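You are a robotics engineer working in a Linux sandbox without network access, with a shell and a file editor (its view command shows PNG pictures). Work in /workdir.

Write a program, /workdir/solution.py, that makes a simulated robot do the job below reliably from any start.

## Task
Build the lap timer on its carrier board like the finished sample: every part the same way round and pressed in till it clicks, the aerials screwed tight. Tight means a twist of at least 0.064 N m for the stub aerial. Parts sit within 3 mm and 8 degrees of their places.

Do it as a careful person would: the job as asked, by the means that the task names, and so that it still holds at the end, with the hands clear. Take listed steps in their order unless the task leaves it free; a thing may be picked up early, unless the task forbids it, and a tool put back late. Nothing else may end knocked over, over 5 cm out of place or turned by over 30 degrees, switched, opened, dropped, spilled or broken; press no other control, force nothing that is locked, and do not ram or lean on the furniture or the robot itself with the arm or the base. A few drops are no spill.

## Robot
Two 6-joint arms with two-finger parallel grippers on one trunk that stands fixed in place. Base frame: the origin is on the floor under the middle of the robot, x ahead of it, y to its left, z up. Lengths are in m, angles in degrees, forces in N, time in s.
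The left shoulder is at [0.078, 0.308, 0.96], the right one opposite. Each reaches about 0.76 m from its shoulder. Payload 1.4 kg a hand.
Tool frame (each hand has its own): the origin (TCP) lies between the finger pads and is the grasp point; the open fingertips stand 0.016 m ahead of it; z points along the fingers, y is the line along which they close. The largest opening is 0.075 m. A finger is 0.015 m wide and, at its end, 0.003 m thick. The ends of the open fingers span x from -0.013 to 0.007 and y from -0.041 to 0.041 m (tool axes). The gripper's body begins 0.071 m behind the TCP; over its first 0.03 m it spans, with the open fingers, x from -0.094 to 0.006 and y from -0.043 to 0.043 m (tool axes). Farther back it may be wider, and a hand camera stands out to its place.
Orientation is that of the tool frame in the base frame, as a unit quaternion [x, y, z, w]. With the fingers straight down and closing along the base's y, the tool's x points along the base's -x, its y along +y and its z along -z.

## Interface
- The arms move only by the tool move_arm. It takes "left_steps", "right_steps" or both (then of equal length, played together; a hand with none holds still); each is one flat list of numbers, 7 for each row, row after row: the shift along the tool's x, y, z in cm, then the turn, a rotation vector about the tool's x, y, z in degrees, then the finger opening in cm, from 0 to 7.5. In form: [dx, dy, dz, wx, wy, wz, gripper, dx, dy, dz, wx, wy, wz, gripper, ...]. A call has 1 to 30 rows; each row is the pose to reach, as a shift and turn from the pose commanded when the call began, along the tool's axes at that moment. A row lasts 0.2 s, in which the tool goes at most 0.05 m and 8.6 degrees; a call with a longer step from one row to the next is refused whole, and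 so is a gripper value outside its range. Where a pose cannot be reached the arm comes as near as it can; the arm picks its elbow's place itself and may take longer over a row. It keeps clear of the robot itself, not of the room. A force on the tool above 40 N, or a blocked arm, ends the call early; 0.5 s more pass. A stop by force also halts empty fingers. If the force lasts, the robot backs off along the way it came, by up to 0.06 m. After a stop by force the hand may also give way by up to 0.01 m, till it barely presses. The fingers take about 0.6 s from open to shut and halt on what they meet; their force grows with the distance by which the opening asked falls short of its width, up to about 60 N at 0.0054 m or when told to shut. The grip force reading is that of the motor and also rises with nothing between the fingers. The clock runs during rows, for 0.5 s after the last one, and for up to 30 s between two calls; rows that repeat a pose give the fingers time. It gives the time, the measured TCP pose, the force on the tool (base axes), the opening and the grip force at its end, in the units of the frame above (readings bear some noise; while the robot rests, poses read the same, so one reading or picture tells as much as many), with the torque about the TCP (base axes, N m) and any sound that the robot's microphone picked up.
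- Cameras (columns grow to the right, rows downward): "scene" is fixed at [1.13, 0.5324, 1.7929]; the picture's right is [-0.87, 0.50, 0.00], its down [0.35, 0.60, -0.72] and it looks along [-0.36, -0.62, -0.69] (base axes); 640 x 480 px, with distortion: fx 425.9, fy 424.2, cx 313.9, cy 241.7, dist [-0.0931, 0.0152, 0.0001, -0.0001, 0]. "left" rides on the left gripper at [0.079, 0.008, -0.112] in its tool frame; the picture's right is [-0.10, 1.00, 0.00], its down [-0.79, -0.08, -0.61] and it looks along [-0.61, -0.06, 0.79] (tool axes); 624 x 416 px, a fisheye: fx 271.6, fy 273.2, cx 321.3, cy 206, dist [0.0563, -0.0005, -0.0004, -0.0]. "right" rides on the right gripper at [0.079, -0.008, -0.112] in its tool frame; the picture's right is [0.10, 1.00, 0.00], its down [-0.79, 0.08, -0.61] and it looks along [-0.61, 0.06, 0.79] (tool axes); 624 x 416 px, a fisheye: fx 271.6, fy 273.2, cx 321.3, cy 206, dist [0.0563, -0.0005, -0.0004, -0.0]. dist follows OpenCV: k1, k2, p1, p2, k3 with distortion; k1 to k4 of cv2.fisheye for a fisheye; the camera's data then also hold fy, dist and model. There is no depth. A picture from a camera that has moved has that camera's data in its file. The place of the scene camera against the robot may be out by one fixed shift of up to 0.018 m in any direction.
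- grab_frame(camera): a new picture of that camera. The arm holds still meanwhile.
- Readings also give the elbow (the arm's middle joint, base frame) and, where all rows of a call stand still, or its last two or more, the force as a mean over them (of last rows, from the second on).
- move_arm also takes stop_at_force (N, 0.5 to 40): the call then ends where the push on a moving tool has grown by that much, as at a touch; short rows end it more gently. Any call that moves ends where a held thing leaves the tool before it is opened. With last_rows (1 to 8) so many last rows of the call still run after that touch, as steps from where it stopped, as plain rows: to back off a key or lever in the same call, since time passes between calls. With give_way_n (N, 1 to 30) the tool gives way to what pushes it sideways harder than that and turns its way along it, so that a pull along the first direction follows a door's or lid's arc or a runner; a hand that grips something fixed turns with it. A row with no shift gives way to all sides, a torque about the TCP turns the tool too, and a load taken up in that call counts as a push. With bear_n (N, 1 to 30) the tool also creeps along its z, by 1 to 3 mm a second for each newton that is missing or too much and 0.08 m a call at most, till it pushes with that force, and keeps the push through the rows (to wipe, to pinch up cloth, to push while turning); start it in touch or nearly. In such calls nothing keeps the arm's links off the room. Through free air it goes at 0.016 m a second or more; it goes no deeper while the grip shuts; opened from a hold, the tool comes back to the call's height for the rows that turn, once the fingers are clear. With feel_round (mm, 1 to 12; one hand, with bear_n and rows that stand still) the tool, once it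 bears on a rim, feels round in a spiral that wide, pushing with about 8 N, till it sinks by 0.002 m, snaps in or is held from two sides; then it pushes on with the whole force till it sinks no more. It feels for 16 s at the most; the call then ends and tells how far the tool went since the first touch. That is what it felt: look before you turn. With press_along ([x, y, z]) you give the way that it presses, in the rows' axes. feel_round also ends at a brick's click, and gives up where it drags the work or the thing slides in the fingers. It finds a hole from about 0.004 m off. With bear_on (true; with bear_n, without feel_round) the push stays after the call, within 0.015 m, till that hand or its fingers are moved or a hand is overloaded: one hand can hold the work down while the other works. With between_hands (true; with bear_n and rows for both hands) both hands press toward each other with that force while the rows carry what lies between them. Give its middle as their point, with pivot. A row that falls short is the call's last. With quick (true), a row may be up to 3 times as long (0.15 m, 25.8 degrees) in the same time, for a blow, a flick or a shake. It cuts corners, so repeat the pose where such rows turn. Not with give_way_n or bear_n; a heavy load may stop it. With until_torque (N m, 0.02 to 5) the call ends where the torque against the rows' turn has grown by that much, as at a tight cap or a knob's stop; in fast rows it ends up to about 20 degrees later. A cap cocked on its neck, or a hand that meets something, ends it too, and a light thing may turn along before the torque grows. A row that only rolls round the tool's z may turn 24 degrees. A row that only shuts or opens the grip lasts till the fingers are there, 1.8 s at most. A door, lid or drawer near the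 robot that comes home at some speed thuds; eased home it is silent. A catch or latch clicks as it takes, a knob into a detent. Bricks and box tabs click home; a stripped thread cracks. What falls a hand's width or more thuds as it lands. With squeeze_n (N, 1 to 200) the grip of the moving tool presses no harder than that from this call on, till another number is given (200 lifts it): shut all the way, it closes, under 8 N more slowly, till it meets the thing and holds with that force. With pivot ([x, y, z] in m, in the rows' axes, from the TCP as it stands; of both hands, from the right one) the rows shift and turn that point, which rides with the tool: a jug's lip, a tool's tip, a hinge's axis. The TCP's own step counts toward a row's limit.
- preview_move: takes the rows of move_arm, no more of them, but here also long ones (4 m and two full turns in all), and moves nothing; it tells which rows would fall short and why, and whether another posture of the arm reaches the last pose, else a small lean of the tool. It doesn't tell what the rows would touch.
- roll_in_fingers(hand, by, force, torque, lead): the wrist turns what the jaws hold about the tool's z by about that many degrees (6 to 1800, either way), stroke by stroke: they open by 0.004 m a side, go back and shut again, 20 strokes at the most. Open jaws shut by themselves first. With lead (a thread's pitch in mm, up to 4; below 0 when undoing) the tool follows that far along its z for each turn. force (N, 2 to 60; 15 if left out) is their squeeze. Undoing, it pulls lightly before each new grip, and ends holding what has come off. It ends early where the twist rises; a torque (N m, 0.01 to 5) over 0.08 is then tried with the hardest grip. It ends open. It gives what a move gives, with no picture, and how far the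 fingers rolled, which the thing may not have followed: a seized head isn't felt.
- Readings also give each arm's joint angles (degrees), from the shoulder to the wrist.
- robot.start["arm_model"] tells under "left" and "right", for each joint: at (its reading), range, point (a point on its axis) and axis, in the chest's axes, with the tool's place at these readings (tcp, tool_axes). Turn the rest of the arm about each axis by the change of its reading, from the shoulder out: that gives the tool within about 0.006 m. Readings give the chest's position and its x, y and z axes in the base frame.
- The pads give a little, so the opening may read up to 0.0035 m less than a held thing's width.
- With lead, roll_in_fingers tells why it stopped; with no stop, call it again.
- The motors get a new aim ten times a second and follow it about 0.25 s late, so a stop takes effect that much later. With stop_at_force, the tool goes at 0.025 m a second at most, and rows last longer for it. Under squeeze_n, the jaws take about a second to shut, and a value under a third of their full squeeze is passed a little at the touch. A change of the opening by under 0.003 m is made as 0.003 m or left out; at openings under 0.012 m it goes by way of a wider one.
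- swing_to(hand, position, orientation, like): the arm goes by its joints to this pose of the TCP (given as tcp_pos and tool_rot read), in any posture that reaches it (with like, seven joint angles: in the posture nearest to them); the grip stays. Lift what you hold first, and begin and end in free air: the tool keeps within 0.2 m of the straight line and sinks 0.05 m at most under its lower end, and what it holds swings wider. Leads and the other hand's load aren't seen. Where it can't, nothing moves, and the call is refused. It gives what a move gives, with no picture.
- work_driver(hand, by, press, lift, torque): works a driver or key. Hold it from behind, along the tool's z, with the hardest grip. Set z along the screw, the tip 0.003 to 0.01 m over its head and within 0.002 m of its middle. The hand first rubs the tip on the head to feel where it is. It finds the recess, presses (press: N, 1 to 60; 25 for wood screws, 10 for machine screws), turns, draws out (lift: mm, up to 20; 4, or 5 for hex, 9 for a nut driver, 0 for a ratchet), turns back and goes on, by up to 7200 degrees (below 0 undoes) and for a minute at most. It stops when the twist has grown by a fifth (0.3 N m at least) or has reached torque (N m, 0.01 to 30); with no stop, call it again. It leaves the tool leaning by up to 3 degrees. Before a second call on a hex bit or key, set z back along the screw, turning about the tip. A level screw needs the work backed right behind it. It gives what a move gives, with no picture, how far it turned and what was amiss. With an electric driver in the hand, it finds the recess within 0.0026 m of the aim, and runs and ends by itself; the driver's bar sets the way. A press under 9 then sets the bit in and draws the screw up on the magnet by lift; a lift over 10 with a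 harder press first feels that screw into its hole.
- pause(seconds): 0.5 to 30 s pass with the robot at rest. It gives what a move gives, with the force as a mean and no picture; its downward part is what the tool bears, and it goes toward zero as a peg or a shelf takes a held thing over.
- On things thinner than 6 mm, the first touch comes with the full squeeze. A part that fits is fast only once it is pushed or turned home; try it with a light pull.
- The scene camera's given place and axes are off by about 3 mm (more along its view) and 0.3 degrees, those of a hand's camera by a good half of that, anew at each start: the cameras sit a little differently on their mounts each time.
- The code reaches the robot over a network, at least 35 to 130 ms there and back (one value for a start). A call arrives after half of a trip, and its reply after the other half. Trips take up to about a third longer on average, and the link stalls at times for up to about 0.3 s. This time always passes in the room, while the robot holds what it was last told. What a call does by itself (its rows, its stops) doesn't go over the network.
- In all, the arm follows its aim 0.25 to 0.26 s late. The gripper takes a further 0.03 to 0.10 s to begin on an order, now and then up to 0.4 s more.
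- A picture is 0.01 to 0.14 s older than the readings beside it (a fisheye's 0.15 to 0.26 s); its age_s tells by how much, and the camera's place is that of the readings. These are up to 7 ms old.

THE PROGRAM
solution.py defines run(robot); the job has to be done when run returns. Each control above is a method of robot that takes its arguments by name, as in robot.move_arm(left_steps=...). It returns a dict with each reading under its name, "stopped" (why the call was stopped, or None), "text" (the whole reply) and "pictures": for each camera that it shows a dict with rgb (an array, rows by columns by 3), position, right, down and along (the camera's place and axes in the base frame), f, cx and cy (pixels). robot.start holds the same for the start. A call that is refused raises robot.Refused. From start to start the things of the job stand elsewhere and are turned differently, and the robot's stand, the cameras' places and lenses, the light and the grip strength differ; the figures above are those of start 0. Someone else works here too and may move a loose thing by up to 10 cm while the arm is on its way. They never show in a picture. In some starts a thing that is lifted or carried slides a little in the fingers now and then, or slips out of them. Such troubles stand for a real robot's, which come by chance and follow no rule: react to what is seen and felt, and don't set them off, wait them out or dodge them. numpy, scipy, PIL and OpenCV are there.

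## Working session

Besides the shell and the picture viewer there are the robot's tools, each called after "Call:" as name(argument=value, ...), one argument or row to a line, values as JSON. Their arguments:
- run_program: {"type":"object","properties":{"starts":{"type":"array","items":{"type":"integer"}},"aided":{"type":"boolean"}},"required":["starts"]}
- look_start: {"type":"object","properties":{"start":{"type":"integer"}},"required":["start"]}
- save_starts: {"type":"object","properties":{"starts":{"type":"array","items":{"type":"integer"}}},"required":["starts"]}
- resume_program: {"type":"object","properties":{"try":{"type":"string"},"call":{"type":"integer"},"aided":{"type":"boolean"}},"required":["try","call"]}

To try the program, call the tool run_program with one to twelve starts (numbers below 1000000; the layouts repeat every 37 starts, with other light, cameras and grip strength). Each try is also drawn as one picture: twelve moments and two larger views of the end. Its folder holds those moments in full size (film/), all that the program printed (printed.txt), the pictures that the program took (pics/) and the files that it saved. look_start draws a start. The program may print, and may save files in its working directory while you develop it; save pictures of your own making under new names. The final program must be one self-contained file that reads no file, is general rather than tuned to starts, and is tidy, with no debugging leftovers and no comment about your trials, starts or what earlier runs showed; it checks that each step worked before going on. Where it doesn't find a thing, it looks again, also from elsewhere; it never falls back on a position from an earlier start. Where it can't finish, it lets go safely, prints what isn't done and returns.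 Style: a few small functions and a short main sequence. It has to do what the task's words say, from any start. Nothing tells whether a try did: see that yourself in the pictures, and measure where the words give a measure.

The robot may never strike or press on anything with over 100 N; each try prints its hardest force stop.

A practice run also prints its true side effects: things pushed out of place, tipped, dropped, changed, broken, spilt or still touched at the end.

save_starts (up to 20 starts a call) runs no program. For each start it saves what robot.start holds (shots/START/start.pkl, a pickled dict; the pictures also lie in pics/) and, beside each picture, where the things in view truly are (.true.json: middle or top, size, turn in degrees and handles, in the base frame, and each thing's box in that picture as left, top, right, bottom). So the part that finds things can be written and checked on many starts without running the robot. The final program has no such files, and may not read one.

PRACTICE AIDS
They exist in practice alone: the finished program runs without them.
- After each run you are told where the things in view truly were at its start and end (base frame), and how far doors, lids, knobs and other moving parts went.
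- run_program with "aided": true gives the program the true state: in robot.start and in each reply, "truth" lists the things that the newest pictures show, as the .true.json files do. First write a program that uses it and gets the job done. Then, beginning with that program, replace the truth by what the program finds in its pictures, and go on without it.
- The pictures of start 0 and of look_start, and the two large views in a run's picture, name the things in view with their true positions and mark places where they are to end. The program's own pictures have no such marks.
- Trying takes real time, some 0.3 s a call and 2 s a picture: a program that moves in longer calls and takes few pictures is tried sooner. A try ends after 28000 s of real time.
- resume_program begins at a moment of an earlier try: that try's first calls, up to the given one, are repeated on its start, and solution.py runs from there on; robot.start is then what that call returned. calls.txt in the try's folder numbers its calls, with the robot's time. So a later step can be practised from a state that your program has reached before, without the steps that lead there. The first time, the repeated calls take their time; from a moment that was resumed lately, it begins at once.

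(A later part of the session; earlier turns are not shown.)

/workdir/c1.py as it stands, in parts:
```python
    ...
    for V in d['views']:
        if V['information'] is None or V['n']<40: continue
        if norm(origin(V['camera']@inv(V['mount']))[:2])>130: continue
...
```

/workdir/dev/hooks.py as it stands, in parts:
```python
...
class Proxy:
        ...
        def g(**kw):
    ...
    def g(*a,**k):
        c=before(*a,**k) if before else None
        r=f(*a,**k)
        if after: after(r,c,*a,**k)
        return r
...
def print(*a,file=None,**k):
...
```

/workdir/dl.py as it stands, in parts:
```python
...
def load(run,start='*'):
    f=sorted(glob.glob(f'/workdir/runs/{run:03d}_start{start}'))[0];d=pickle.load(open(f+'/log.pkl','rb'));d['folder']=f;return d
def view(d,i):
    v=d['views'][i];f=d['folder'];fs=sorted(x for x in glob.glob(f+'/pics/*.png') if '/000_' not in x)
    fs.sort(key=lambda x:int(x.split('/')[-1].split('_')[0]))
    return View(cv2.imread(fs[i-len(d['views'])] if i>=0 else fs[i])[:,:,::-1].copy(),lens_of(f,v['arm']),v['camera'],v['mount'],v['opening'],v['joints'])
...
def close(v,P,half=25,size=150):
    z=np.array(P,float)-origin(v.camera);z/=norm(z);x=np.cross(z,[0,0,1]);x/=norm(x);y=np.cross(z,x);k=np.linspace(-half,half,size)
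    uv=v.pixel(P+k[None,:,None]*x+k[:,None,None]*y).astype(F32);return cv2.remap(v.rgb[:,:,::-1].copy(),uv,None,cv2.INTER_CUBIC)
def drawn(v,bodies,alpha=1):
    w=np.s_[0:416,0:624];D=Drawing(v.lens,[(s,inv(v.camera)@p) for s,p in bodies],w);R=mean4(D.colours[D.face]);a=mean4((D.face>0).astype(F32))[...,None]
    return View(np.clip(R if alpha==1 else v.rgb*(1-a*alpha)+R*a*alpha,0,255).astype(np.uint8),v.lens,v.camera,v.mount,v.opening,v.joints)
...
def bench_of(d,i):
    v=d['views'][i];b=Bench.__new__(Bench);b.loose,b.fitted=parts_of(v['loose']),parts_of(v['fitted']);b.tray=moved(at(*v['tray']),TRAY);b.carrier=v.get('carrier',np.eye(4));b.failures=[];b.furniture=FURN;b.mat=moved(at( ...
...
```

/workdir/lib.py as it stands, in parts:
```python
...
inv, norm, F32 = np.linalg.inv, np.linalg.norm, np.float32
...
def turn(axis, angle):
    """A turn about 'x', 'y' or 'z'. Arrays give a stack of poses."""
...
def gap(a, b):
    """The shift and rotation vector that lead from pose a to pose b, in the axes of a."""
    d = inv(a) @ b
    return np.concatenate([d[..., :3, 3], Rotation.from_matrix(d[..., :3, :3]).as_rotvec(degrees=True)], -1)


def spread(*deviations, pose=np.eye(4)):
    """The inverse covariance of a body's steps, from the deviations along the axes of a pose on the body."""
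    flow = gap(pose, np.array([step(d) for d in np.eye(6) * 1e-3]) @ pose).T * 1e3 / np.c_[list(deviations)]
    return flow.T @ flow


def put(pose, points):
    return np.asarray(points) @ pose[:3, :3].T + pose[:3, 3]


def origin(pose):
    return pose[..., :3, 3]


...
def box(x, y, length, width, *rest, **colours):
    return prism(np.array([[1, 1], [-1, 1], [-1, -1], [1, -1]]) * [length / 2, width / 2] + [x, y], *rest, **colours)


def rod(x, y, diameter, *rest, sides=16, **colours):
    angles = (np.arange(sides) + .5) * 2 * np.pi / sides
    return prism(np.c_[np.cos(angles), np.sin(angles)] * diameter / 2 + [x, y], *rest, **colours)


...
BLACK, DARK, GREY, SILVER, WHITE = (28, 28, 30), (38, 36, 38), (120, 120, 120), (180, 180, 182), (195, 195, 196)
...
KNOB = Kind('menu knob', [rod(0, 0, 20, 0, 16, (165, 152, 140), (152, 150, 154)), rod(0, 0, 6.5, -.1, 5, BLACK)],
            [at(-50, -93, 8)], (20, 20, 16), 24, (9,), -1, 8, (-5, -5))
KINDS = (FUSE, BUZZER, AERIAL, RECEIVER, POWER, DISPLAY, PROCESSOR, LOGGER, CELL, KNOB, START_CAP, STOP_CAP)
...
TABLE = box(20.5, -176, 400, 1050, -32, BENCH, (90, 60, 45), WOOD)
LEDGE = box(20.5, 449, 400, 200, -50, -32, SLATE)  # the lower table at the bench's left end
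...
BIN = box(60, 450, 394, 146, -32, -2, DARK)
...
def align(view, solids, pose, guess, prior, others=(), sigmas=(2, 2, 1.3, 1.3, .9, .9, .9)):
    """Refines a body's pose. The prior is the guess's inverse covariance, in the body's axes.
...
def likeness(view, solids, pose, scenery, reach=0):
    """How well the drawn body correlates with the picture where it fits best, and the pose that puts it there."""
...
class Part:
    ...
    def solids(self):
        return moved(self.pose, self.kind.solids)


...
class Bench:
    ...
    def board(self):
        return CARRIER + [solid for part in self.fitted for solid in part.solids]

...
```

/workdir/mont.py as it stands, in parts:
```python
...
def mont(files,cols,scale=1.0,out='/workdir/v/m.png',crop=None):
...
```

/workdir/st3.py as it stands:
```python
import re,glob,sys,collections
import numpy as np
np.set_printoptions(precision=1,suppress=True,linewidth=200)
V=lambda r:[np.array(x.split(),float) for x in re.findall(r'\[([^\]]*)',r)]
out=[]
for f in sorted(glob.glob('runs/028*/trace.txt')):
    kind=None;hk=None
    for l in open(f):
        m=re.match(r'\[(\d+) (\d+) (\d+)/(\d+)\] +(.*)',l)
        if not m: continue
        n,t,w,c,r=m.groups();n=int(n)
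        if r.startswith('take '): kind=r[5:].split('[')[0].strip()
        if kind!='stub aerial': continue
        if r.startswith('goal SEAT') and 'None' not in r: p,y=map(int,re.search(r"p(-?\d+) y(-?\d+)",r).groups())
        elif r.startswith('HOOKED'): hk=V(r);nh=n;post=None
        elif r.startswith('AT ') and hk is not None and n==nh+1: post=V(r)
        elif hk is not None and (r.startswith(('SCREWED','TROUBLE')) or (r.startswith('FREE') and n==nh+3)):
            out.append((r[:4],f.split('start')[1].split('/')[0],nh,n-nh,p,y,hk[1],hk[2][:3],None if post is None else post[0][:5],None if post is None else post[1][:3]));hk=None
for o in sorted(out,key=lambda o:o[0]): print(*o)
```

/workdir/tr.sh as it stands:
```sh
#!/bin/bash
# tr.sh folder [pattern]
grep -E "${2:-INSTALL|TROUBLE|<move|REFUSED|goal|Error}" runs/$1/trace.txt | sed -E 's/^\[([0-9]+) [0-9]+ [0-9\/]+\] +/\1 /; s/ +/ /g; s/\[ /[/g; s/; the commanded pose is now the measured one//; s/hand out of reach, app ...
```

```bash
cd /workdir; cat b3.py; cat st2.py
```

```text
from dl import *
S=pickle.load(open('buz.pkl','rb'));D={}
def model(w,h,dia,H): return [box(0, 0, w, w, 0, h, BLACK), rod(0, 0, dia, h, H, DARK), rod(0, 0, 3.3, 7, H+.1, GREY)]
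good=[s for s in S if 25<s['el']<85 and s['dist']<200 and s['tilt']<4 and s['f']['pose'][2,2]>.97 and (abs(s['f']['pose'][0,3]-58)>30 or abs(s['f']['pose'][1,3]+54)>30)]
print(len(good))
sol=model(10.2,5.9,16,17);R=[]
for s in good:
    d=D.get(s['st']) or load(28,s['st']);D[s['st']]=d;v=view(d,s['view']);b=bench_of(d,s['view'])
    true=s['f']['pose']@turn('z',-s['e']);things=[(b.board(),b.carrier)];sc=things+[([TABLE, LEDGE, BIN, *b.mat, *b.tray], np.eye(4))]
    err=lambda p:(gap(true,p)[5]+45)%90-45
    pr=spread(3,3,3,1,1,10);g=true@turn('z',np.random.uniform(-45,45))
    p0=align(v,sol,g,g,pr,things)[0]
    spins=np.arange(-45,45,5);m=[likeness(v,sol,p0@turn('z',a),sc)[0] for a in spins];p1=p0@turn('z',spins[np.argmax(m)])
    p2,I,_=align(v,sol,p1,p1,pr,things,(1.3,.9,.9,.9))
    c=[align(v,sol,p0@turn('z',a),p0@turn('z',a),pr,things,(1.3,1.3,.9,.9,.9)) for a in (0,30,-30)]
    p3=max(c,key=lambda x:x[2])[0];p4=max(c,key=lambda x:likeness(v,sol,x[0],sc)[0])[0]
    R.append([s['el'],s['held'],s['e'],err(p0),err(p1),err(p2),err(p3),err(p4),np.sqrt(inv(I+pr)[5,5]),(s['true']-s['az']+45)%90-45])
R=np.array(R)
for lo,hi in ((25,36),(36,44),(44,55),(55,90)):
    r=R[(R[:,0]>=lo)&(R[:,0]<hi)];print(lo,hi,len(r));print(np.percentile(abs(r[:,2:9]),[50,80,95,100],axis=0).round(1))
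print(R[(R[:,0]>44)&(abs(R[:,5])>4)].round(1))
import re,glob,sys,collections
import numpy as np
np.set_printoptions(precision=1,suppress=True,linewidth=200)
R=collections.defaultdict(list)
V=lambda r:[np.array(x.split(),float) for x in re.findall(r'\[([^\]]*)',r)]
for f in sorted(glob.glob('runs/028*/trace.txt')):
    for l in open(f):
        m=re.match(r'\[(\d+) (\d+) (\d+)/(\d+)\] +(.*)',l)
        if not m: continue
        n,t,w,c,r=m.groups()
        if r.startswith('take '): kind=r[5:].split('[')[0].strip()
        elif r.startswith('taken'): s0=V(r)[0]
        elif r.startswith('goal SEAT') and 'None' not in r: p,y=map(int,re.search(r"p(-?\d+) y(-?\d+)",r).groups())
        elif r.startswith('AT '): at=V(r)
        elif r.startswith('ON '): on=V(r);want=float(r.split('z')[-1])
        elif r.startswith('HOOKED'): hk=V(r)
        elif r.startswith('PUSH') and 'True' in r and kind!='cell':
            z=V(r)[0];R[kind].append([p,s0[2],at[2][2],on[2][2],want-on[1][2],want-on[0][2],z[2],z[0],z[1],hk[2][2]])
print('p slip0 slipAT slipON want-raw want-est feltz feltx felty hookz')
for k,v in R.items():
    v=np.array(v);print(k,len(v),'\n mean',v.mean(0),'\n sd  ',v.std(0))
    if len(v)>20: print(v[np.argsort(v[:,4])][::2]);print(np.polyfit(v[:,4],v[:,6],1))
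```

```bash
cd /workdir; export OMP_NUM_THREADS=1 OPENBLAS_NUM_THREADS=1; cat > k2.py <<'E'
from dl import *
d=load(28,153)
F=[f for f in d['fits'] if KINDS[f['kind']] is KNOB]
seen={};[seen.setdefault(f['view'],f) for f in F]
ims=[]
for i,f in list(seen.items())[-21:]:
    v=view(d,i);m=put(f['guess'],[0,0,8]);im=close(v,m,28,200);cv2.putText(im,f"{i} m{f['match']:.2f}",(1,10),0,.4,(255,255,0),1);ims.append(im)
mont(ims,7)
E
cat mont.py; python k2.py; ./tr.sh 028_start153 . 210 | sed -n '/^1117 /,$p' | grep -v locate | head -30
```

```text
import sys,cv2,numpy as np
def mont(files,cols,scale=1.0,out='/workdir/v/m.png',crop=None):
    ims=[]
    for f in files:
        im=cv2.imread(f) if isinstance(f,str) else f
        if crop: im=im[crop[1]:crop[3],crop[0]:crop[2]]
        if scale!=1: im=cv2.resize(im,None,fx=scale,fy=scale,interpolation=cv2.INTER_CUBIC if scale>1 else cv2.INTER_AREA)
        im=np.ascontiguousarray(im)
        if isinstance(f,str): cv2.putText(im,f.split('/')[-1][:-4],(3,12),0,0.45,(0,255,255),1)
        ims.append(im)
    H=max(i.shape[0] for i in ims);W=max(i.shape[1] for i in ims)
    ims=[cv2.copyMakeBorder(i,0,H-i.shape[0],0,W-i.shape[1],0) for i in ims]
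    while len(ims)%cols: ims.append(np.zeros_like(ims[0]))
    cv2.imwrite(out,np.vstack([np.hstack(ims[i:i+cols]) for i in range(0,len(ims),cols)]))
if __name__=='__main__':
    mont(sys.argv[3:],int(sys.argv[1]),float(sys.argv[2]))
1117 taken w18.6 slip [8.3 -0.8 3.9 0. -1. -3.6]
1117 goal SEAT ('p1 y-56 l-0', 'slack 17')
1119 lower 12 0 [0.6 0.5 -0.9] lag [-0.7 1.6 -0.7 -0.8 0.9 1.4]
1120 AT [-5.4 1.5 6.6 -8.5 -5. -0.1] raw [-5.2 1. 6.1 -8.6 -5.2 -0.1] slip [2.8 -0.2 -0.5 0.1 -0.9 -3.6] m0.70 
1121 lower 8 1 [0.4 0.5 1.2] lag [-0.7 1.6 -0.7 -0.8 0.9 1.4]
1123 ON [-5.1 0.4 3.7 -8.4 -4.4 0.1] raw [-5. 0. 3.3 -8.6 -4.5 0.1] slip [3. -0. -0.5 -0. -0.7 -3.6] m0.74 want z8.5
1126 lower 8 1 [-0.3 -1.1 0.2] lag [-0.7 1.6 -0.7 -0.8 0.9 1.4]
1127 HOOKED [1. -1.7] [0. -0.] [-3. 4. 4.1 0.7 0.9 -0.2]
1128 PUSH 21 False [-2.6 3.7 4.2 0.7 0.2 0. ]
1129 PUSH 28 False [-1.9 5.8 3.5 1.1 0.4 0. ]
1131 FREE True 9.5
1133 lower 12 0 [0.8 0.8 -0.1] lag [-1.4 -0.3 0.9 -1.5 0.1 -0.6]
1134 AT [-0.6 -4.7 18.6 2. 1.7 -0.2] raw [-0.6 -5.1 17.5 6.8 5.6 -0.3] slip [10.8 -0.8 6.1 0.1 -13.2 -3.6] m0.50 
1134 ABANDON w18.6 [-56.6 -87.8 41.8]
1136 FREE True 8.6
1136 goal stage None
1136 goal stage (array([-143. , 108. , -11.5]), 'p0 y-30 l0', 'slack 50')
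1138 lower 12 0 [0.6 -0.1 -0.4] lag [0.4 1.1 -0.7 -1. 0.5 -1.2]
1139 lower 16 1 [0.3 0.2 -4.4] lag [0.4 1.1 -0.7 -1. 0.5 -1.2]
1142 TROUBLE the menu knob cannot go in as it is held 
1142 INSTALL green key cap [-50. -61. 4.8]
1142 INSTALL red key cap [-50. -32. 4.8]
1142 INSTALL menu knob [-50. -93. 8.]
1142 INSTALL green key cap [-50. -61. 4.8]
1142 INSTALL red key cap [-50. -32. 4.8]
1142 INSTALL menu knob [-50. -93. 8.]
1142 INSTALL green key cap [-50. -61. 4.8]
1142 INSTALL red key cap [-50. -32. 4.8]
1143 RESULT Not done: menu knob not fitted, green key cap not fitted, red key cap not fitted, logger not proved fast 
1143 END
```

View /workdir/v/m.png

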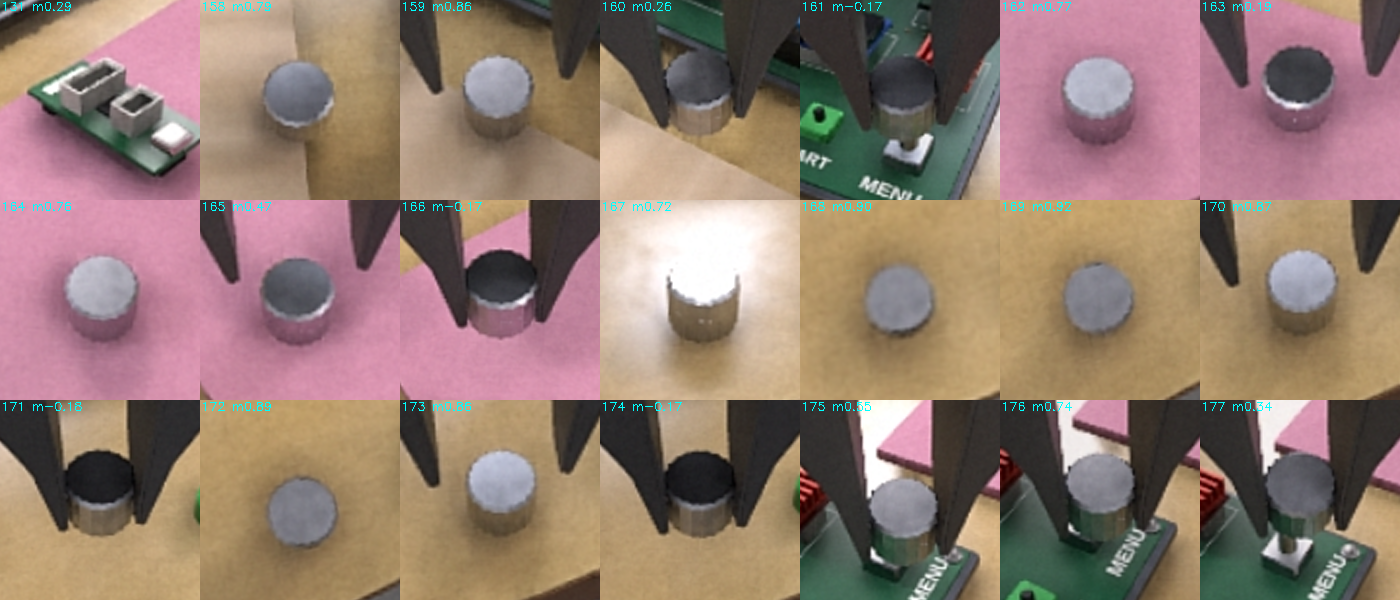

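```bash
cd /workdir; export OMP_NUM_THREADS=1 OPENBLAS_NUM_THREADS=1; cat > k3.py <<'E'
from dl import *
d=load(28,153)
F=[f for f in d['fits'] if KINDS[f['kind']] is KNOB]
seen={};[seen.setdefault(f['view'],f) for f in F]
ims=[]
TOPS=[KNOB.solids]+[[rod(0,0,19,15,16,(s,s,s+6))] for s in (40,110,180)]
for i,f in list(seen.items())[-20:]:
    v=view(d,i);b=bench_of(d,i);things=[(b.board(),b.carrier)];sc=things+[([TABLE, LEDGE, BIN, *b.mat, *b.tray], np.eye(4))]
    R=[likeness(v,s,f['start'],sc,8) for s in TOPS];k=int(np.argmax([r[0] for r in R]))
    p=align(v,TOPS[k],R[k][1],f['guess'],f['prior'],things)[0];m=likeness(v,TOPS[k],p,sc)[0]
    print(i,np.array([r[0] for r in R]),k,'%.2f'%m,gap(f['guess'],p),'tool',origin(inv(v.tool)@p))
    c=put(f['guess'],[0,0,8]);im=close(v,c,22,200)
    im2=close(drawn(v,[(KNOB.solids,p)],.0001),c,22,200)
    z=c-origin(v.camera);z/=norm(z);x=np.cross(z,[0,0,1]);x/=norm(x);y=np.cross(z,x)
    P=put(p,KNOB.solids[0].corners)-origin(v.camera);P=P*(norm(c-origin(v.camera))/(P@z))[:,None]+origin(v.camera)-c
    for q in P: cv2.circle(im,(int(100+q@x/22*100),int(100+q@y/22*100)),1,(0,0,255),-1)
    cv2.putText(im,f"{i} m{m:.2f}",(1,10),0,.4,(255,255,0),1);ims.append(im)
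mont(ims,7)
E
python k3.py
```

```text
158 [0.79 0.4  0.63 0.6 ] 0 0.79 [-0.77  0.93 -0.22  0.22  0.07 -7.51] tool [27.85  5.37 57.45]
159 [0.87 0.01 0.23 0.86] 0 0.86 [ 0.85  0.76 -0.18  0.29  0.31  2.2 ] tool [-0.73  1.06 42.17]
160 [0.28 0.53 0.58 0.39] 2 0.53 [ 1.54 -0.42 -0.08  0.57  0.83 -0.01] tool [-0.36  0.84 18.76]
161 [-0.11  0.5   0.1   0.11] 1 0.39 [ 0.47 -0.16 -0.15  1.    0.99 -0.05] tool [-0.65  1.09 18.11]
162 [0.77 0.01 0.1  0.81] 3 0.81 [-0.51  0.1  -0.34 -0.24  0.01 -0.39] tool [27.16  7.2  61.83]
163 [0.22 0.89 0.79 0.16] 1 0.86 [-3.16 -1.65 -0.05  0.05 -0.15  1.49] tool [-4.09  1.44 44.08]
164 [0.75 0.07 0.15 0.77] 3 0.76 [-0.38 -0.43 -0.08  0.07 -0.02 -0.23] tool [27.26  6.69 63.77]
165 [0.46 0.77 0.79 0.37] 2 0.78 [-1.24  0.59 -0.11 -0.11  0.05 -3.63] tool [ 0.98  0.33 45.66]
166 [-0.06  0.85  0.68  0.04] 1 0.88 [ 1.04  0.37  0.81 -2.6   2.92 -0.02] tool [-1.48 -0.39 19.33]
167 [0.72 0.03 0.1  0.43] 0 0.72 [-0.25 -1.   -0.36 -0.06  0.22  0.62] tool [34.87  1.81 61.94]
168 [0.89 0.21 0.54 0.86] 0 0.90 [-0.62  0.11 -0.06 -0.    0.07 -0.65] tool [  2.01   1.1  134.44]
169 [0.92 0.19 0.61 0.89] 0 0.92 [-0.03  0.5  -0.13  0.04  0.14 -0.26] tool [23.24  1.51 77.19]
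170 [0.87 0.1  0.3  0.86] 0 0.87 [ 1.55 -1.13 -0.12  0.16  0.45  1.41] tool [-2.09 -1.38 45.22]
171 [-0.09  0.85  0.49  0.01] 1 0.88 [ 0.76 -0.37  0.96  0.78  3.15  0.19] tool [-1.34 -0.14 17.69]
172 [0.91 0.19 0.6  0.9 ] 0 0.89 [-3.69  0.07 -0.15  0.01  0.07  2.72] tool [28.56  3.4  75.8 ]
173 [0.86 0.11 0.28 0.85] 0 0.86 [ 1.03 -1.56 -0.17  0.32  0.25 -3.6 ] tool [-1.89 -1.37 44.8 ]
174 [-0.05  0.85  0.5   0.01] 1 0.88 [ 0.65 -0.55  0.66  1.12  2.66  0.16] tool [-2.33 -0.21 18.04]
175 [0.59 0.16 0.13 0.22] 0 0.43 [-0.38  0.71 -0.46 -1.37 -2.1   0.14] tool [-7.4   0.81 15.21]
176 [0.75 0.42 0.61 0.67] 0 0.74 [ 0.36 -0.43 -0.45 -0.32 -0.28  0.14] tool [-3.05 -0.21 19.51]
177 [0.32 0.5  0.52 0.66] 3 0.29 [ 0.76  0.05  0.75 -1.29 -2.11  0.01] tool [-3.38  0.21 18.32]
```

View /workdir/v/m.png

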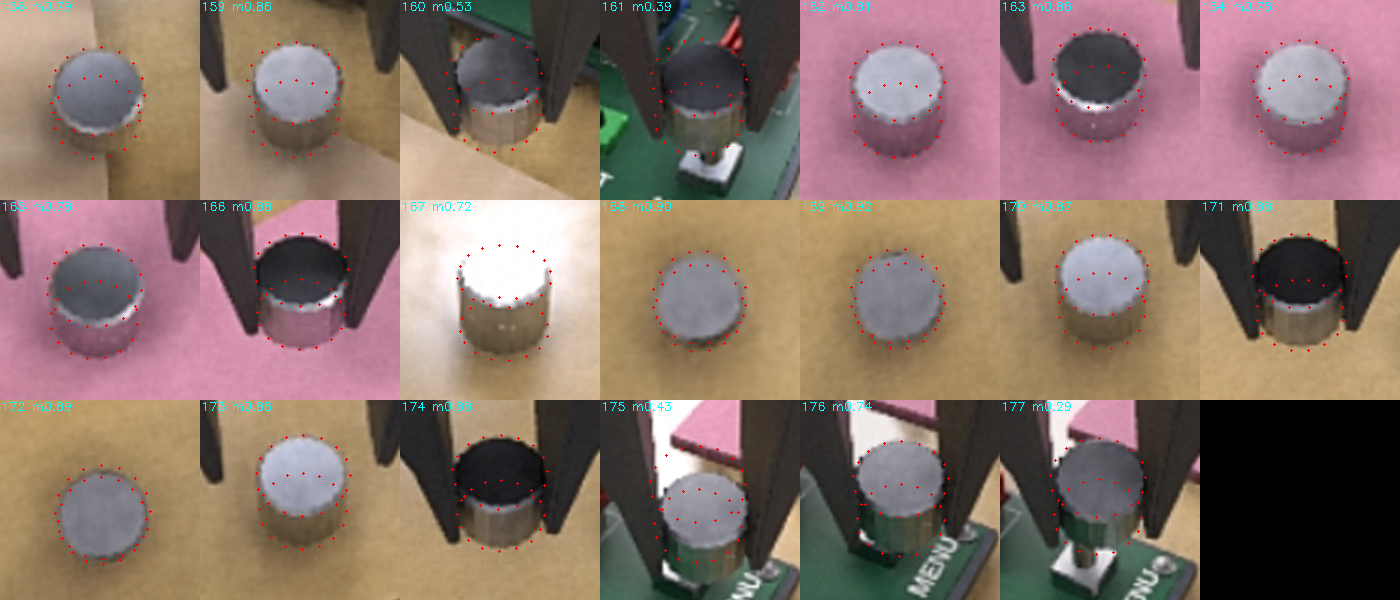

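```bash
cd /workdir; export OMP_NUM_THREADS=1 OPENBLAS_NUM_THREADS=1; cat > k4.py <<'E'
from dl import *
ims=[[],[]]
C=[]
for st in (153,191,231,76):
    d=load(28,st)
    for i,r in enumerate(d['views']):
        if r['information'] is None: continue
        P=put(r['carrier'],[-50,-77,8]);e=P-origin(r['camera']);el=np.degrees(np.arccos(-e[2]/norm(e)))
        q=put(inv(r['camera']),P)
        if el>52 and norm(e)<150 and q[2]/norm(q)>.8: C.append((norm(e),el,st,i))
C.sort();print(C[:12])
out=[]
for _,el,st,i in C[:16:4]:
    d=load(28,st);v=view(d,i);b=bench_of(d,i);P=put(b.carrier,[-50,-77,8])
    out.append(np.vstack([close(v,P,30,350),close(drawn(v,[(b.board(),b.carrier)]),P,30,350)]))
mont(out,4)
E
python k4.py
```

```text
[(80.41953829328246, 74.00626521239442, 153, 96), (118.77481996208981, 65.52556767180197, 153, 130), (119.13508556859631, 63.497767763965236, 153, 129), (120.58523865027304, 52.24566092426287, 191, 135), (120.83112172676017, 52.583078234907504, 191, 136)]
```

View /workdir/v/m.png

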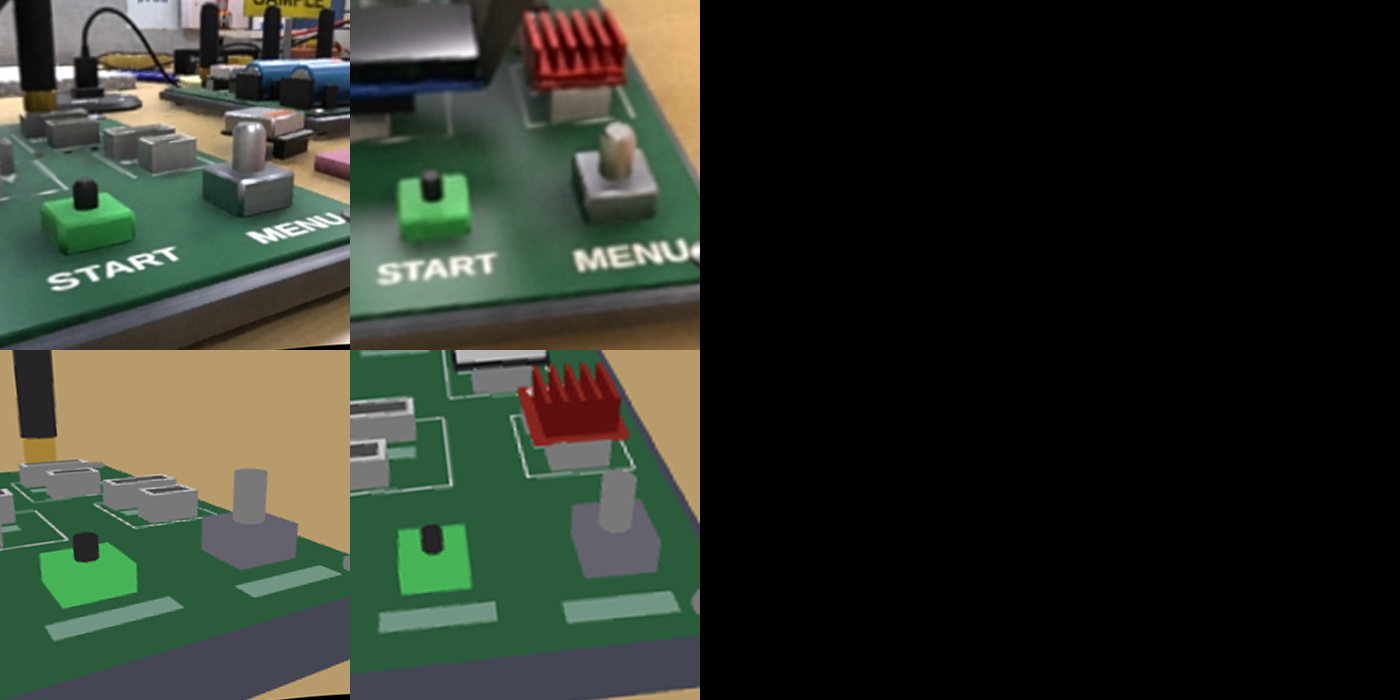

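```bash
cd /workdir; export OMP_NUM_THREADS=1 OPENBLAS_NUM_THREADS=1; cat > b4.py <<'E'
from dl import *
import time
S=pickle.load(open('buz.pkl','rb'));D={}
def model(w,h,dia,H): return [box(0, 0, w, w, 0, h, BLACK), rod(0, 0, dia, h, H, DARK), rod(0, 0, 3.3, 7, H+.1, GREY)]
good=[s for s in S if 25<s['el']<85 and s['dist']<200 and s['tilt']<4 and s['f']['pose'][2,2]>.97 and (abs(s['f']['pose'][0,3]-58)>30 or abs(s['f']['pose'][1,3]+54)>30)]
sol=model(10.2,5.9,16,17);R=[];t=time.time()
for s in good:
    d=D.get(s['st']) or load(28,s['st']);D[s['st']]=d;v=view(d,s['view']);b=bench_of(d,s['view'])
    true=s['f']['pose']@turn('z',-s['e']);things=[(b.board(),b.carrier)];sc=things+[([TABLE, LEDGE, BIN, *b.mat, *b.tray], np.eye(4))]
    err=lambda p:(gap(true,p)[5]+45)%90-45
    pr=spread(2,2,2,1,1,10);g=true@turn('z',np.random.uniform(-45,45));p=g;E=[]
    for k in range(2):
        p=align(v,sol,p,g,pr,things)[0];E.append(err(p))
        p=max(p@turn('z',np.arange(-45,45,5)),key=lambda p:likeness(v,sol,p,sc)[0]);g=g@turn('z',gap(g,p)[5]);E.append(err(p))
    p=align(v,sol,p,g,pr,things)[0];E.append(err(p))
    R.append([s['el'],s['held'],s['e'],*E,(s['true']-s['az']+45)%90-45,likeness(v,sol,p,sc)[0]])
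R=np.array(R);print((time.time()-t)/len(R))
for lo,hi in ((25,36),(36,44),(44,55),(55,90)):
  for h in (0,1):
    r=R[(R[:,0]>=lo)&(R[:,0]<hi)&(R[:,1]==h)]
    if len(r): print(lo,hi,h,len(r));print(np.percentile(abs(r[:,2:8]),[50,80,100],axis=0).round(1))
print(R[(R[:,0]>44)&(abs(R[:,7])>4)].round(1))
E
python b4.py
```

```text
0.4700615381953692
25 36 0 22
[[ 5.5 30.5  3.8  3.1  4.3  3.8]
 [10.3 38.9  7.8 10.1 12.2  9.9]
 [44.2 44.1 43.7 40.5 44.5 42.3]]
25 36 1 1
[[ 2.1 39.9  4.9  3.9  1.1  1.1]
 [ 2.1 39.9  4.9  3.9  1.1  1.1]
 [ 2.1 39.9  4.9  3.9  1.1  1.1]]
36 44 0 8
[[ 1.8 15.7  1.3  1.4  3.6  1.4]
 [ 3.2 39.   2.6  1.9  4.8  3.1]
 [ 6.7 44.7  4.4  3.   5.5  4.7]]
44 55 0 31
[[ 3.  13.   2.   1.8  2.1  1.9]
 [ 5.1 31.3  4.2  3.3  4.5  3.3]
 [ 7.7 44.8 11.6 13.5 13.5 12.5]]
44 55 1 21
[[ 2.  28.   1.9  0.6  0.7  0.8]
 [ 3.4 40.3  3.9  1.2  2.3  1.2]
 [11.  42.4  5.5  2.3  5.4  2.3]]
55 90 0 5
[[ 1.5 11.5  1.2  1.6  1.6  1.9]
 [ 3.  15.   4.1  2.9  2.9  2.6]
 [ 3.8 28.8  6.5  4.2  4.2  2.7]]
55 90 1 11
[[ 1.5 23.3  0.9  1.   1.   1. ]
 [ 2.4 30.3  3.8  1.8  1.8  2.4]
 [ 2.5 39.8  6.8  6.8  6.8  5.7]]
[[ 47.8   0.    3.5   1.6  11.6  13.5  13.5  12.5 -25.9   0.7]
 [ 44.8   0.    3.6 -40.3   4.7   3.3   8.3   8.    6.9   0.9]
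 [ 45.7   0.   -0.4  -7.8  -2.8  -4.4  -4.4  -5.4 -37.7   1. ]
 [ 80.8   1.    2.4 -18.2   6.8   6.8   6.8   5.7  -5.    0.9]
 [ 49.3   0.    2.3 -31.3  -6.3  -3.8  -8.8  -6.1   2.3   0.9]]
```

```bash
cd /workdir; export OMP_NUM_THREADS=1 OPENBLAS_NUM_THREADS=1; python st3.py | cut -c1-200 | head -100
```

```text
FREE 114 146 3 55 90 [-0.  0.] [-2.3 -1.8  2.9] [-3.2  0.4  4.7  0.1  0.4] [-3.2  2.3  4.6]
FREE 114 466 3 50 30 [0. 0.] [-2.6  1.6  2.9] [-3.5 -0.8  4.6  0.5  0.4] [-3.1 -0.6  4.5]
FREE 153 202 3 55 45 [0. 0.] [-3.2  0.3  2.4] [-2.7  0.3  4.4  0.7  0.1] [-3.1  0.1  4.5]
FREE 153 215 3 55 45 [1.5 1.3] [2.4 2.8 4.3] [ 3.1  3.5  4.9  0.3 -1.2] [4.7 4.9 4.7]
FREE 153 228 3 55 45 [-1.5 -1.3] [-2.7 -1.4  3.2] [-2.8 -1.8  4.7  0.6 -0.3] [-2.  -1.1  4.6]
FREE 153 460 3 50 30 [0. 0.] [-1.9 -0.2  2.7] [-1.7 -0.5  4.5  0.2 -0.4] [-2.1 -0.7  4.6]
FREE 153 582 3 50 30 [0. 0.] [-2.3  0.2  3.5] [-1.7  0.3  4.8  0.3 -0.3] [-1.6  0.4  4.8]
FREE 191 351 3 50 45 [0. 0.] [-1.6 -0.1  3.3] [-1.4 -0.6  4.5  0.1  0.1] [-0.7 -0.1  4.3]
FREE 191 582 3 50 30 [0. 0.] [-2.6  0.1  3.2] [-1.9 -0.6  4.8  0.3 -0.1] [-0.6 -0.1  4.5]
FREE 191 595 3 50 30 [1.8 0.9] [1.1 1.2 4.1] [ 2.1  0.9  4.9  0.7 -0.7] [3.7 1.6 4.6]
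FREE 191 655 3 50 0 [ 0. -0.] [-3.2  0.7  2.8] [-1.7 -0.3  4.6  0.2  0.5] [ 0.7 -0.5  4. ]
FREE 269 166 3 55 60 [0. 0.] [-0.6 -2.2  1.4] [-0.  -2.   4.7 -0.4  0. ] [-0.2 -2.2  4.7]
FREE 269 179 3 55 60 [0.9 1.8] [-1.   0.8  1.4] [-0.7  1.4  4.6 -0.1  0.1] [-1.   0.8  4.6]
FREE 269 441 3 55 45 [0. 0.] [-0.9 -3.2  2.5] [ 0.4 -3.2  4.8  0.   0.3] [ 0.7 -2.7  4.8]
FREE 310 325 3 60 1 [ 0. -0.] [-3.4  1.1  0.9] [-1.1 -1.2  4.7  0.1 -0.2] [-1.6 -1.2  4.7]
FREE 310 487 3 60 43 [0. 0.] [-6.  -7.6 -9.7] [-4.6 -7.8 -6.2 -1.9  1.5] [-6.2 -9.8 -6. ]
FREE 310 500 3 60 43 [1.3 1.5] [-6.9 -8.2 -9.3] [-5.1 -7.5 -6.2 -1.2  1.4] [-5.  -7.6 -6.1]
FREE 310 513 3 60 43 [-1.3 -1.5] [-6.8 -8.8 -9.7] [-5.2 -7.8 -6.1 -0.7  0.5] [-4.9 -7.6 -6.1]
FREE 310 526 3 60 43 [0. 0.] [-7.1 -9.3 -9.8] [-5.7 -8.9 -6.  -1.1  1.2] [-5.5 -8.8 -6. ]
FREE 349 363 3 50 0 [0. 0.] [ -0.1 -17.   12. ] [  0.6 -18.   12.1  -2.   -1.8] [  1.  -18.   12.1]
FREE 349 376 3 50 0 [2.  0.1] [  0.7 -17.7  11.9] [  1.1 -18.2  12.   -2.2  -1.4] [  1.3 -18.2  12. ]
FREE 349 389 3 50 0 [-2.  -0.1] [ -3.1 -17.2  11.9] [ -2.8 -17.5  11.9  -1.7  -1.6] [ -2.6 -17.4  11.9]
FREE 349 402 3 50 0 [0. 0.] [ -0.2 -17.7  11.4] [ -0.1 -18.1  11.9  -2.4  -1.4] [ -0.  -18.1  11.9]
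FREE 349 547 3 60 23 [0. 0.] [-9.  -8.4 -6.5] [-9.7 -9.1 -5.9 -0.1  1.5] [-9.2 -9.1 -5.9]
FREE 349 560 3 60 23 [2.  0.4] [ -9.8 -10.   -6.8] [-10.1 -11.   -5.6  -0.6   2. ] [-10.2 -11.1  -5.6]
FREE 349 573 3 60 23 [-2.  -0.4] [-9.9 -9.2 -6.6] [-10.   -9.9  -5.5  -0.8   1.4] [-10.1 -10.   -5.5]
FREE 349 586 3 60 23 [0. 0.] [-9.4 -9.3 -6.7] [-10.  -10.1  -5.6  -0.5   2.2] [-10.1 -10.2  -5.6]
FREE 349 618 3 60 23 [0. 0.] [-9.2 -8.3 -6. ] [-9.9 -9.4 -6.  -0.2  1.1] [-9.8 -9.4 -6. ]
FREE 349 631 3 60 23 [2.  0.4] [ -9.5 -10.4  -6. ] [-10.1 -10.8  -6.1  -0.1   2.1] [ -9.2 -10.7  -6.2]
FREE 349 644 3 60 23 [-2.  -0.4] [-10.2  -8.7  -5.8] [-10.7  -9.5  -5.8  -0.5   2. ] [-11.8  -9.8  -5.7]
FREE 349 657 3 60 23 [0. 0.] [-10.9 -10.2  -7.4] [-11.1 -10.9  -6.2  -0.7   1.8] [ -9.4 -10.7  -6.4]
FREE 37 395 3 50 75 [0. 0.] [ 0.  -0.9  3.4] [ 1.6  0.8  5.7  0.6 -0.7] [2.  2.5 5.5]
FREE 37 520 3 50 60 [0. 0.] [ 0.1 -4.9  3.3] [ 2.4 -3.9  5.5  0.9 -0.7] [ 4.3 -0.5  4.7]
FREE 393 638 3 60 60 [0. 0.] [-0.2 -2.9  3.3] [-0.7 -1.1  4.7 -0.3  0.2] [-0.9 -1.6  4.8]
SCRE 114 211 103 50 60 [0. 0.] [ 1.8 -0.1  1.4] [ 0.9  1.6  1.8 -0.3  0. ] [0.7 1.4 1.8]
SCRE 114 357 68 50 30 [0. 0.] [-0.7 -0.5  0.9] [ 1.   0.6  2.4  0.2 -0.4] [1.  0.5 2.3]
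SCRE 114 479 68 50 30 [1.8 0.9] [-1.3 -0.   1.4] [-0.  -0.1  2.3 -0.4  0.5] [0.9 0.4 2.2]
SCRE 114 589 68 50 30 [0. 0.] [-2.4  2.2  1.2] [ 0.8  0.6  2.4  0.1 -0.2] [1.  0.6 2.4]
SCRE 153 241 68 55 45 [0. 0.] [-2.4 -2.6  1.8] [-1.7 -1.6  2.5 -0.2  0.1] [0.7 0.7 2. ]
SCRE 153 351 68 50 30 [0. 0.] [-0.4  0.3  1.2] [ 1.1  0.6  2.2  0.5 -0.7] [0.7 0.5 2.3]
SCRE 153 473 68 50 30 [1.8 0.9] [-0.2 -0.5  1.5] [ 0.1 -0.1  2.1 -0.6  0.3] [0.7 0.2 2. ]
SCRE 153 595 68 50 30 [1.8 0.9] [1.  0.3 2.5] [ 0.9  0.5  2.3  0.1 -0.3] [1.  0.5 2.3]
SCRE 191 242 68 55 45 [0. 0.] [-0.1  0.1  1.1] [ 0.2  0.3  2.  -0.4  0.9] [0.9 1.  2. ]
SCRE 191 364 68 50 45 [1.5 1.3] [ 0.3 -0.   1.7] [ 0.3  0.3  2.  -0.7  0.3] [0.9 0.9 1.8]
SCRE 191 473 68 50 30 [0. 0.] [-0.8  1.1  0.3] [ 0.4  0.3  1.9  0.3 -0.5] [1.7 0.9 1.7]
SCRE 191 668 83 50 0 [ 2.  -0.1] [0.5 0.1 1.1] [ 0.6  0.1  2.3 -0.1 -0.1] [ 2.6 -0.1  1.9]
SCRE 231 414 68 55 105 [-0.  0.] [ 1.3 -3.1 -0.5] [ 0.4 -0.2  2.  -1.5 -0.7] [0.2 0.6 2. ]
SCRE 231 550 108 55 60 [0. 0.] [ 2.1 -0.3  0.2] [ 1.   1.2  2.   0.3 -0.2] [0.7 0.8 2.1]
SCRE 231 701 68 55 105 [-0.  0.] [ 1.8 -3.8  0.5] [ 1.3 -1.9  2.8 -1.1 -0.6] [ 0.7 -0.2  2.5]
SCRE 269 246 153 60 30 [0. 0.] [ 0.6 -0.5 -0.3] [ 0.6  0.3  2.1  0.4 -0.2] [0.9 0.6 2.1]
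SCRE 269 454 153 55 45 [1.3 1.5] [-1.9 -2.3 -0.3] [-0.2 -0.1  2.3 -0.2  0.9] [0.4 0.5 2.2]
SCRE 269 668 88 55 60 [0. 0.] [-4.1 -4.9 -0.1] [-1.6 -2.7  3.  -0.6  0.7] [-1.  -1.8  2.8]
SCRE 37 148 73 50 75 [0. 0.] [ 0.4 -2.6  1.3] [0.  1.  2.1 0.1 0.4] [0.1 1.4 2. ]
SCRE 37 264 88 50 75 [0. 0.] [-0.3 -2.  -0.1] [ 0.5  0.4  2.1  0.5 -0.4] [0.8 1.4 2. ]
SCRE 37 408 68 50 75 [0.4 2. ] [-1.5 -5.8  0.7] [-1.1 -4.1  3.3 -1.4  0.2] [-0.6 -2.3  3. ]
SCRE 37 533 368 50 60 [0.9 1.8] [-1.5 -2.5  1.3] [-0.5 -1.   2.7  0.7 -0.3] [0.9 1.6 1.9]
SCRE 38 229 68 50 90 [-0.  0.] [-0.  -0.7  1. ] [0.  1.7 2.  0.1 0.1] [-0.   3.   1.9]
SCRE 38 339 68 50 30 [0. 0.] [-1.2  1.2  0.8] [ 0.4  0.4  2.3  0.9 -0.6] [1.6 0.9 2.1]
SCRE 38 449 68 50 74 [0. 0.] [ 0.5 -2.6  0.7] [-0.  -0.3  2.1 -1.5  0.1] [0.1 0.7 2. ]
SCRE 38 559 68 50 44 [0. 0.] [-0.6  1.6  0.8] [ 0.5  0.5  2.4  0.5 -0.1] [1.  0.9 2.3]
SCRE 393 292 103 50 62 [0. 0.] [-0.3 -3.   0.6] [ 0.5  0.6  2.2  0.1 -0.2] [1.3 2.2 1.8]
SCRE 393 441 153 50 45 [0. 0.] [-0.  -3.   1.1] [ 0.2  0.3  2.3 -0.2  0.4] [0.5 0.7 2.1]
SCRE 393 651 83 60 60 [0.9 1.8] [ 0.8 -0.5  0.6] [ 0.4  0.7  2.3 -0.7  0. ] [0.6 1.  2.3]
SCRE 393 780 93 50 17 [0. 0.] [-1.6  0.4  0.5] [ 1.2  0.5  2.2  0.3 -0.3] [2.6 0.7 2. ]
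SCRE 434 221 68 50 30 [0. 0.] [0.5 0.1 1.3] [1.4 0.7 2.1 0.1 0.2] [1.4 0.8 2. ]
SCRE 434 331 68 50 45 [0. 0.] [ 0.6 -0.2  1.6] [ 1.6  1.4  2.1 -0.2 -0. ] [0.7 0.7 2.2]
SCRE 434 441 68 50 30 [0. 0.] [-1.5 -0.3  0.6] [ 1.1  0.4  2.3  0.  -0.2] [1.3 0.5 2.2]
SCRE 76 415 68 60 105 [-0.  0.] [ 1.4 -2.7  0.5] [ 0.4  0.2  1.8 -0.9 -0.9] [0.1 1.1 1.8]
SCRE 76 526 68 60 105 [-0.  0.] [ 1.2 -3.1  0.1] [ 0.3 -0.6  1.8 -1.4 -0.6] [-0.2  0.9  1.7]
SCRE 76 635 68 55 90 [-0.  0.] [ 0.9 -0.2  1.1] [ 1.3  0.9  2.8 -1.9 -0.7] [ 1.4 -1.   3.1]
SCRE 76 746 73 60 75 [0. 0.] [ 1.2 -1.4  0.7] [ 0.4  0.5  2.3 -0.4 -0.2] [0.5 1.2 2.2]
TROU 114 159 9 55 90 [-0.1  2. ] [-7.2 -4.3 -1.7] [-7.1 -4.  -0.8 -1.4  2.3] [-7.  -3.3 -0.9]
TROU 191 608 9 50 30 [-1.8 -0.9] [-7.  -3.  -1.7] [-6.6 -4.5 -0.6 -0.3  0.4] [-5.4 -4.  -0.8]
TROU 269 192 14 55 60 [-0.9 -1.8] [-6.  -4.6 -3.7] [-5.7 -3.1 -0.9 -0.5  0.8] [-5.9 -3.7 -0.8]
TROU 310 338 104 60 1 [ 2.  -0.1] [-2.7 -0.1 -2.7] [ 2.  -0.3  2.1 -0.2 -0.7] [ 1.6 -0.2  2.1]
TROU 310 558 115 60 43 [0. 0.] [-7.  -5.5 -2.9] [-5.7 -5.7  0.6 -0.6  2. ] [-7.  -7.2  0.7]
TROU 349 275 44 55 15 [0. 0.] [-1.7  0.   1.6] [1.  0.1 2.1 0.2 0. ] [1.4 0.3 2. ]
TROU 349 437 9 50 -15 [ 0. -0.] [ -9.8 -14.4   0.9] [ -9.6 -15.4   0.6  -1.3   1.2] [ -9.4 -15.5   0.6]
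TROU 349 488 16 60 23 [0. 0.] [-9.4 -0.7 -1. ] [-9.2 -0.9  0.4  1.2  1.8] [-10.9  -1.2   0.6]
TROU 349 689 10 51 27 [0. 0.] [2.1 1.3 0.2] [ 3.6  1.1  1.9  0.2 -0.7] [1.8 0.5 2. ]
TROU 393 237 9 60 2 [ 0. -0.] [-4.9  4.7 -3.5] [-4.1  4.4 -0.8  0.9  0.1] [-3.6  4.4 -0.8]
TROU 434 571 75 50 30 [0. 0.] [-1.   1.1  1.4] [ 1.5  0.9  2.3  0.2 -0.2] [1.3 0.7 2.3]
```

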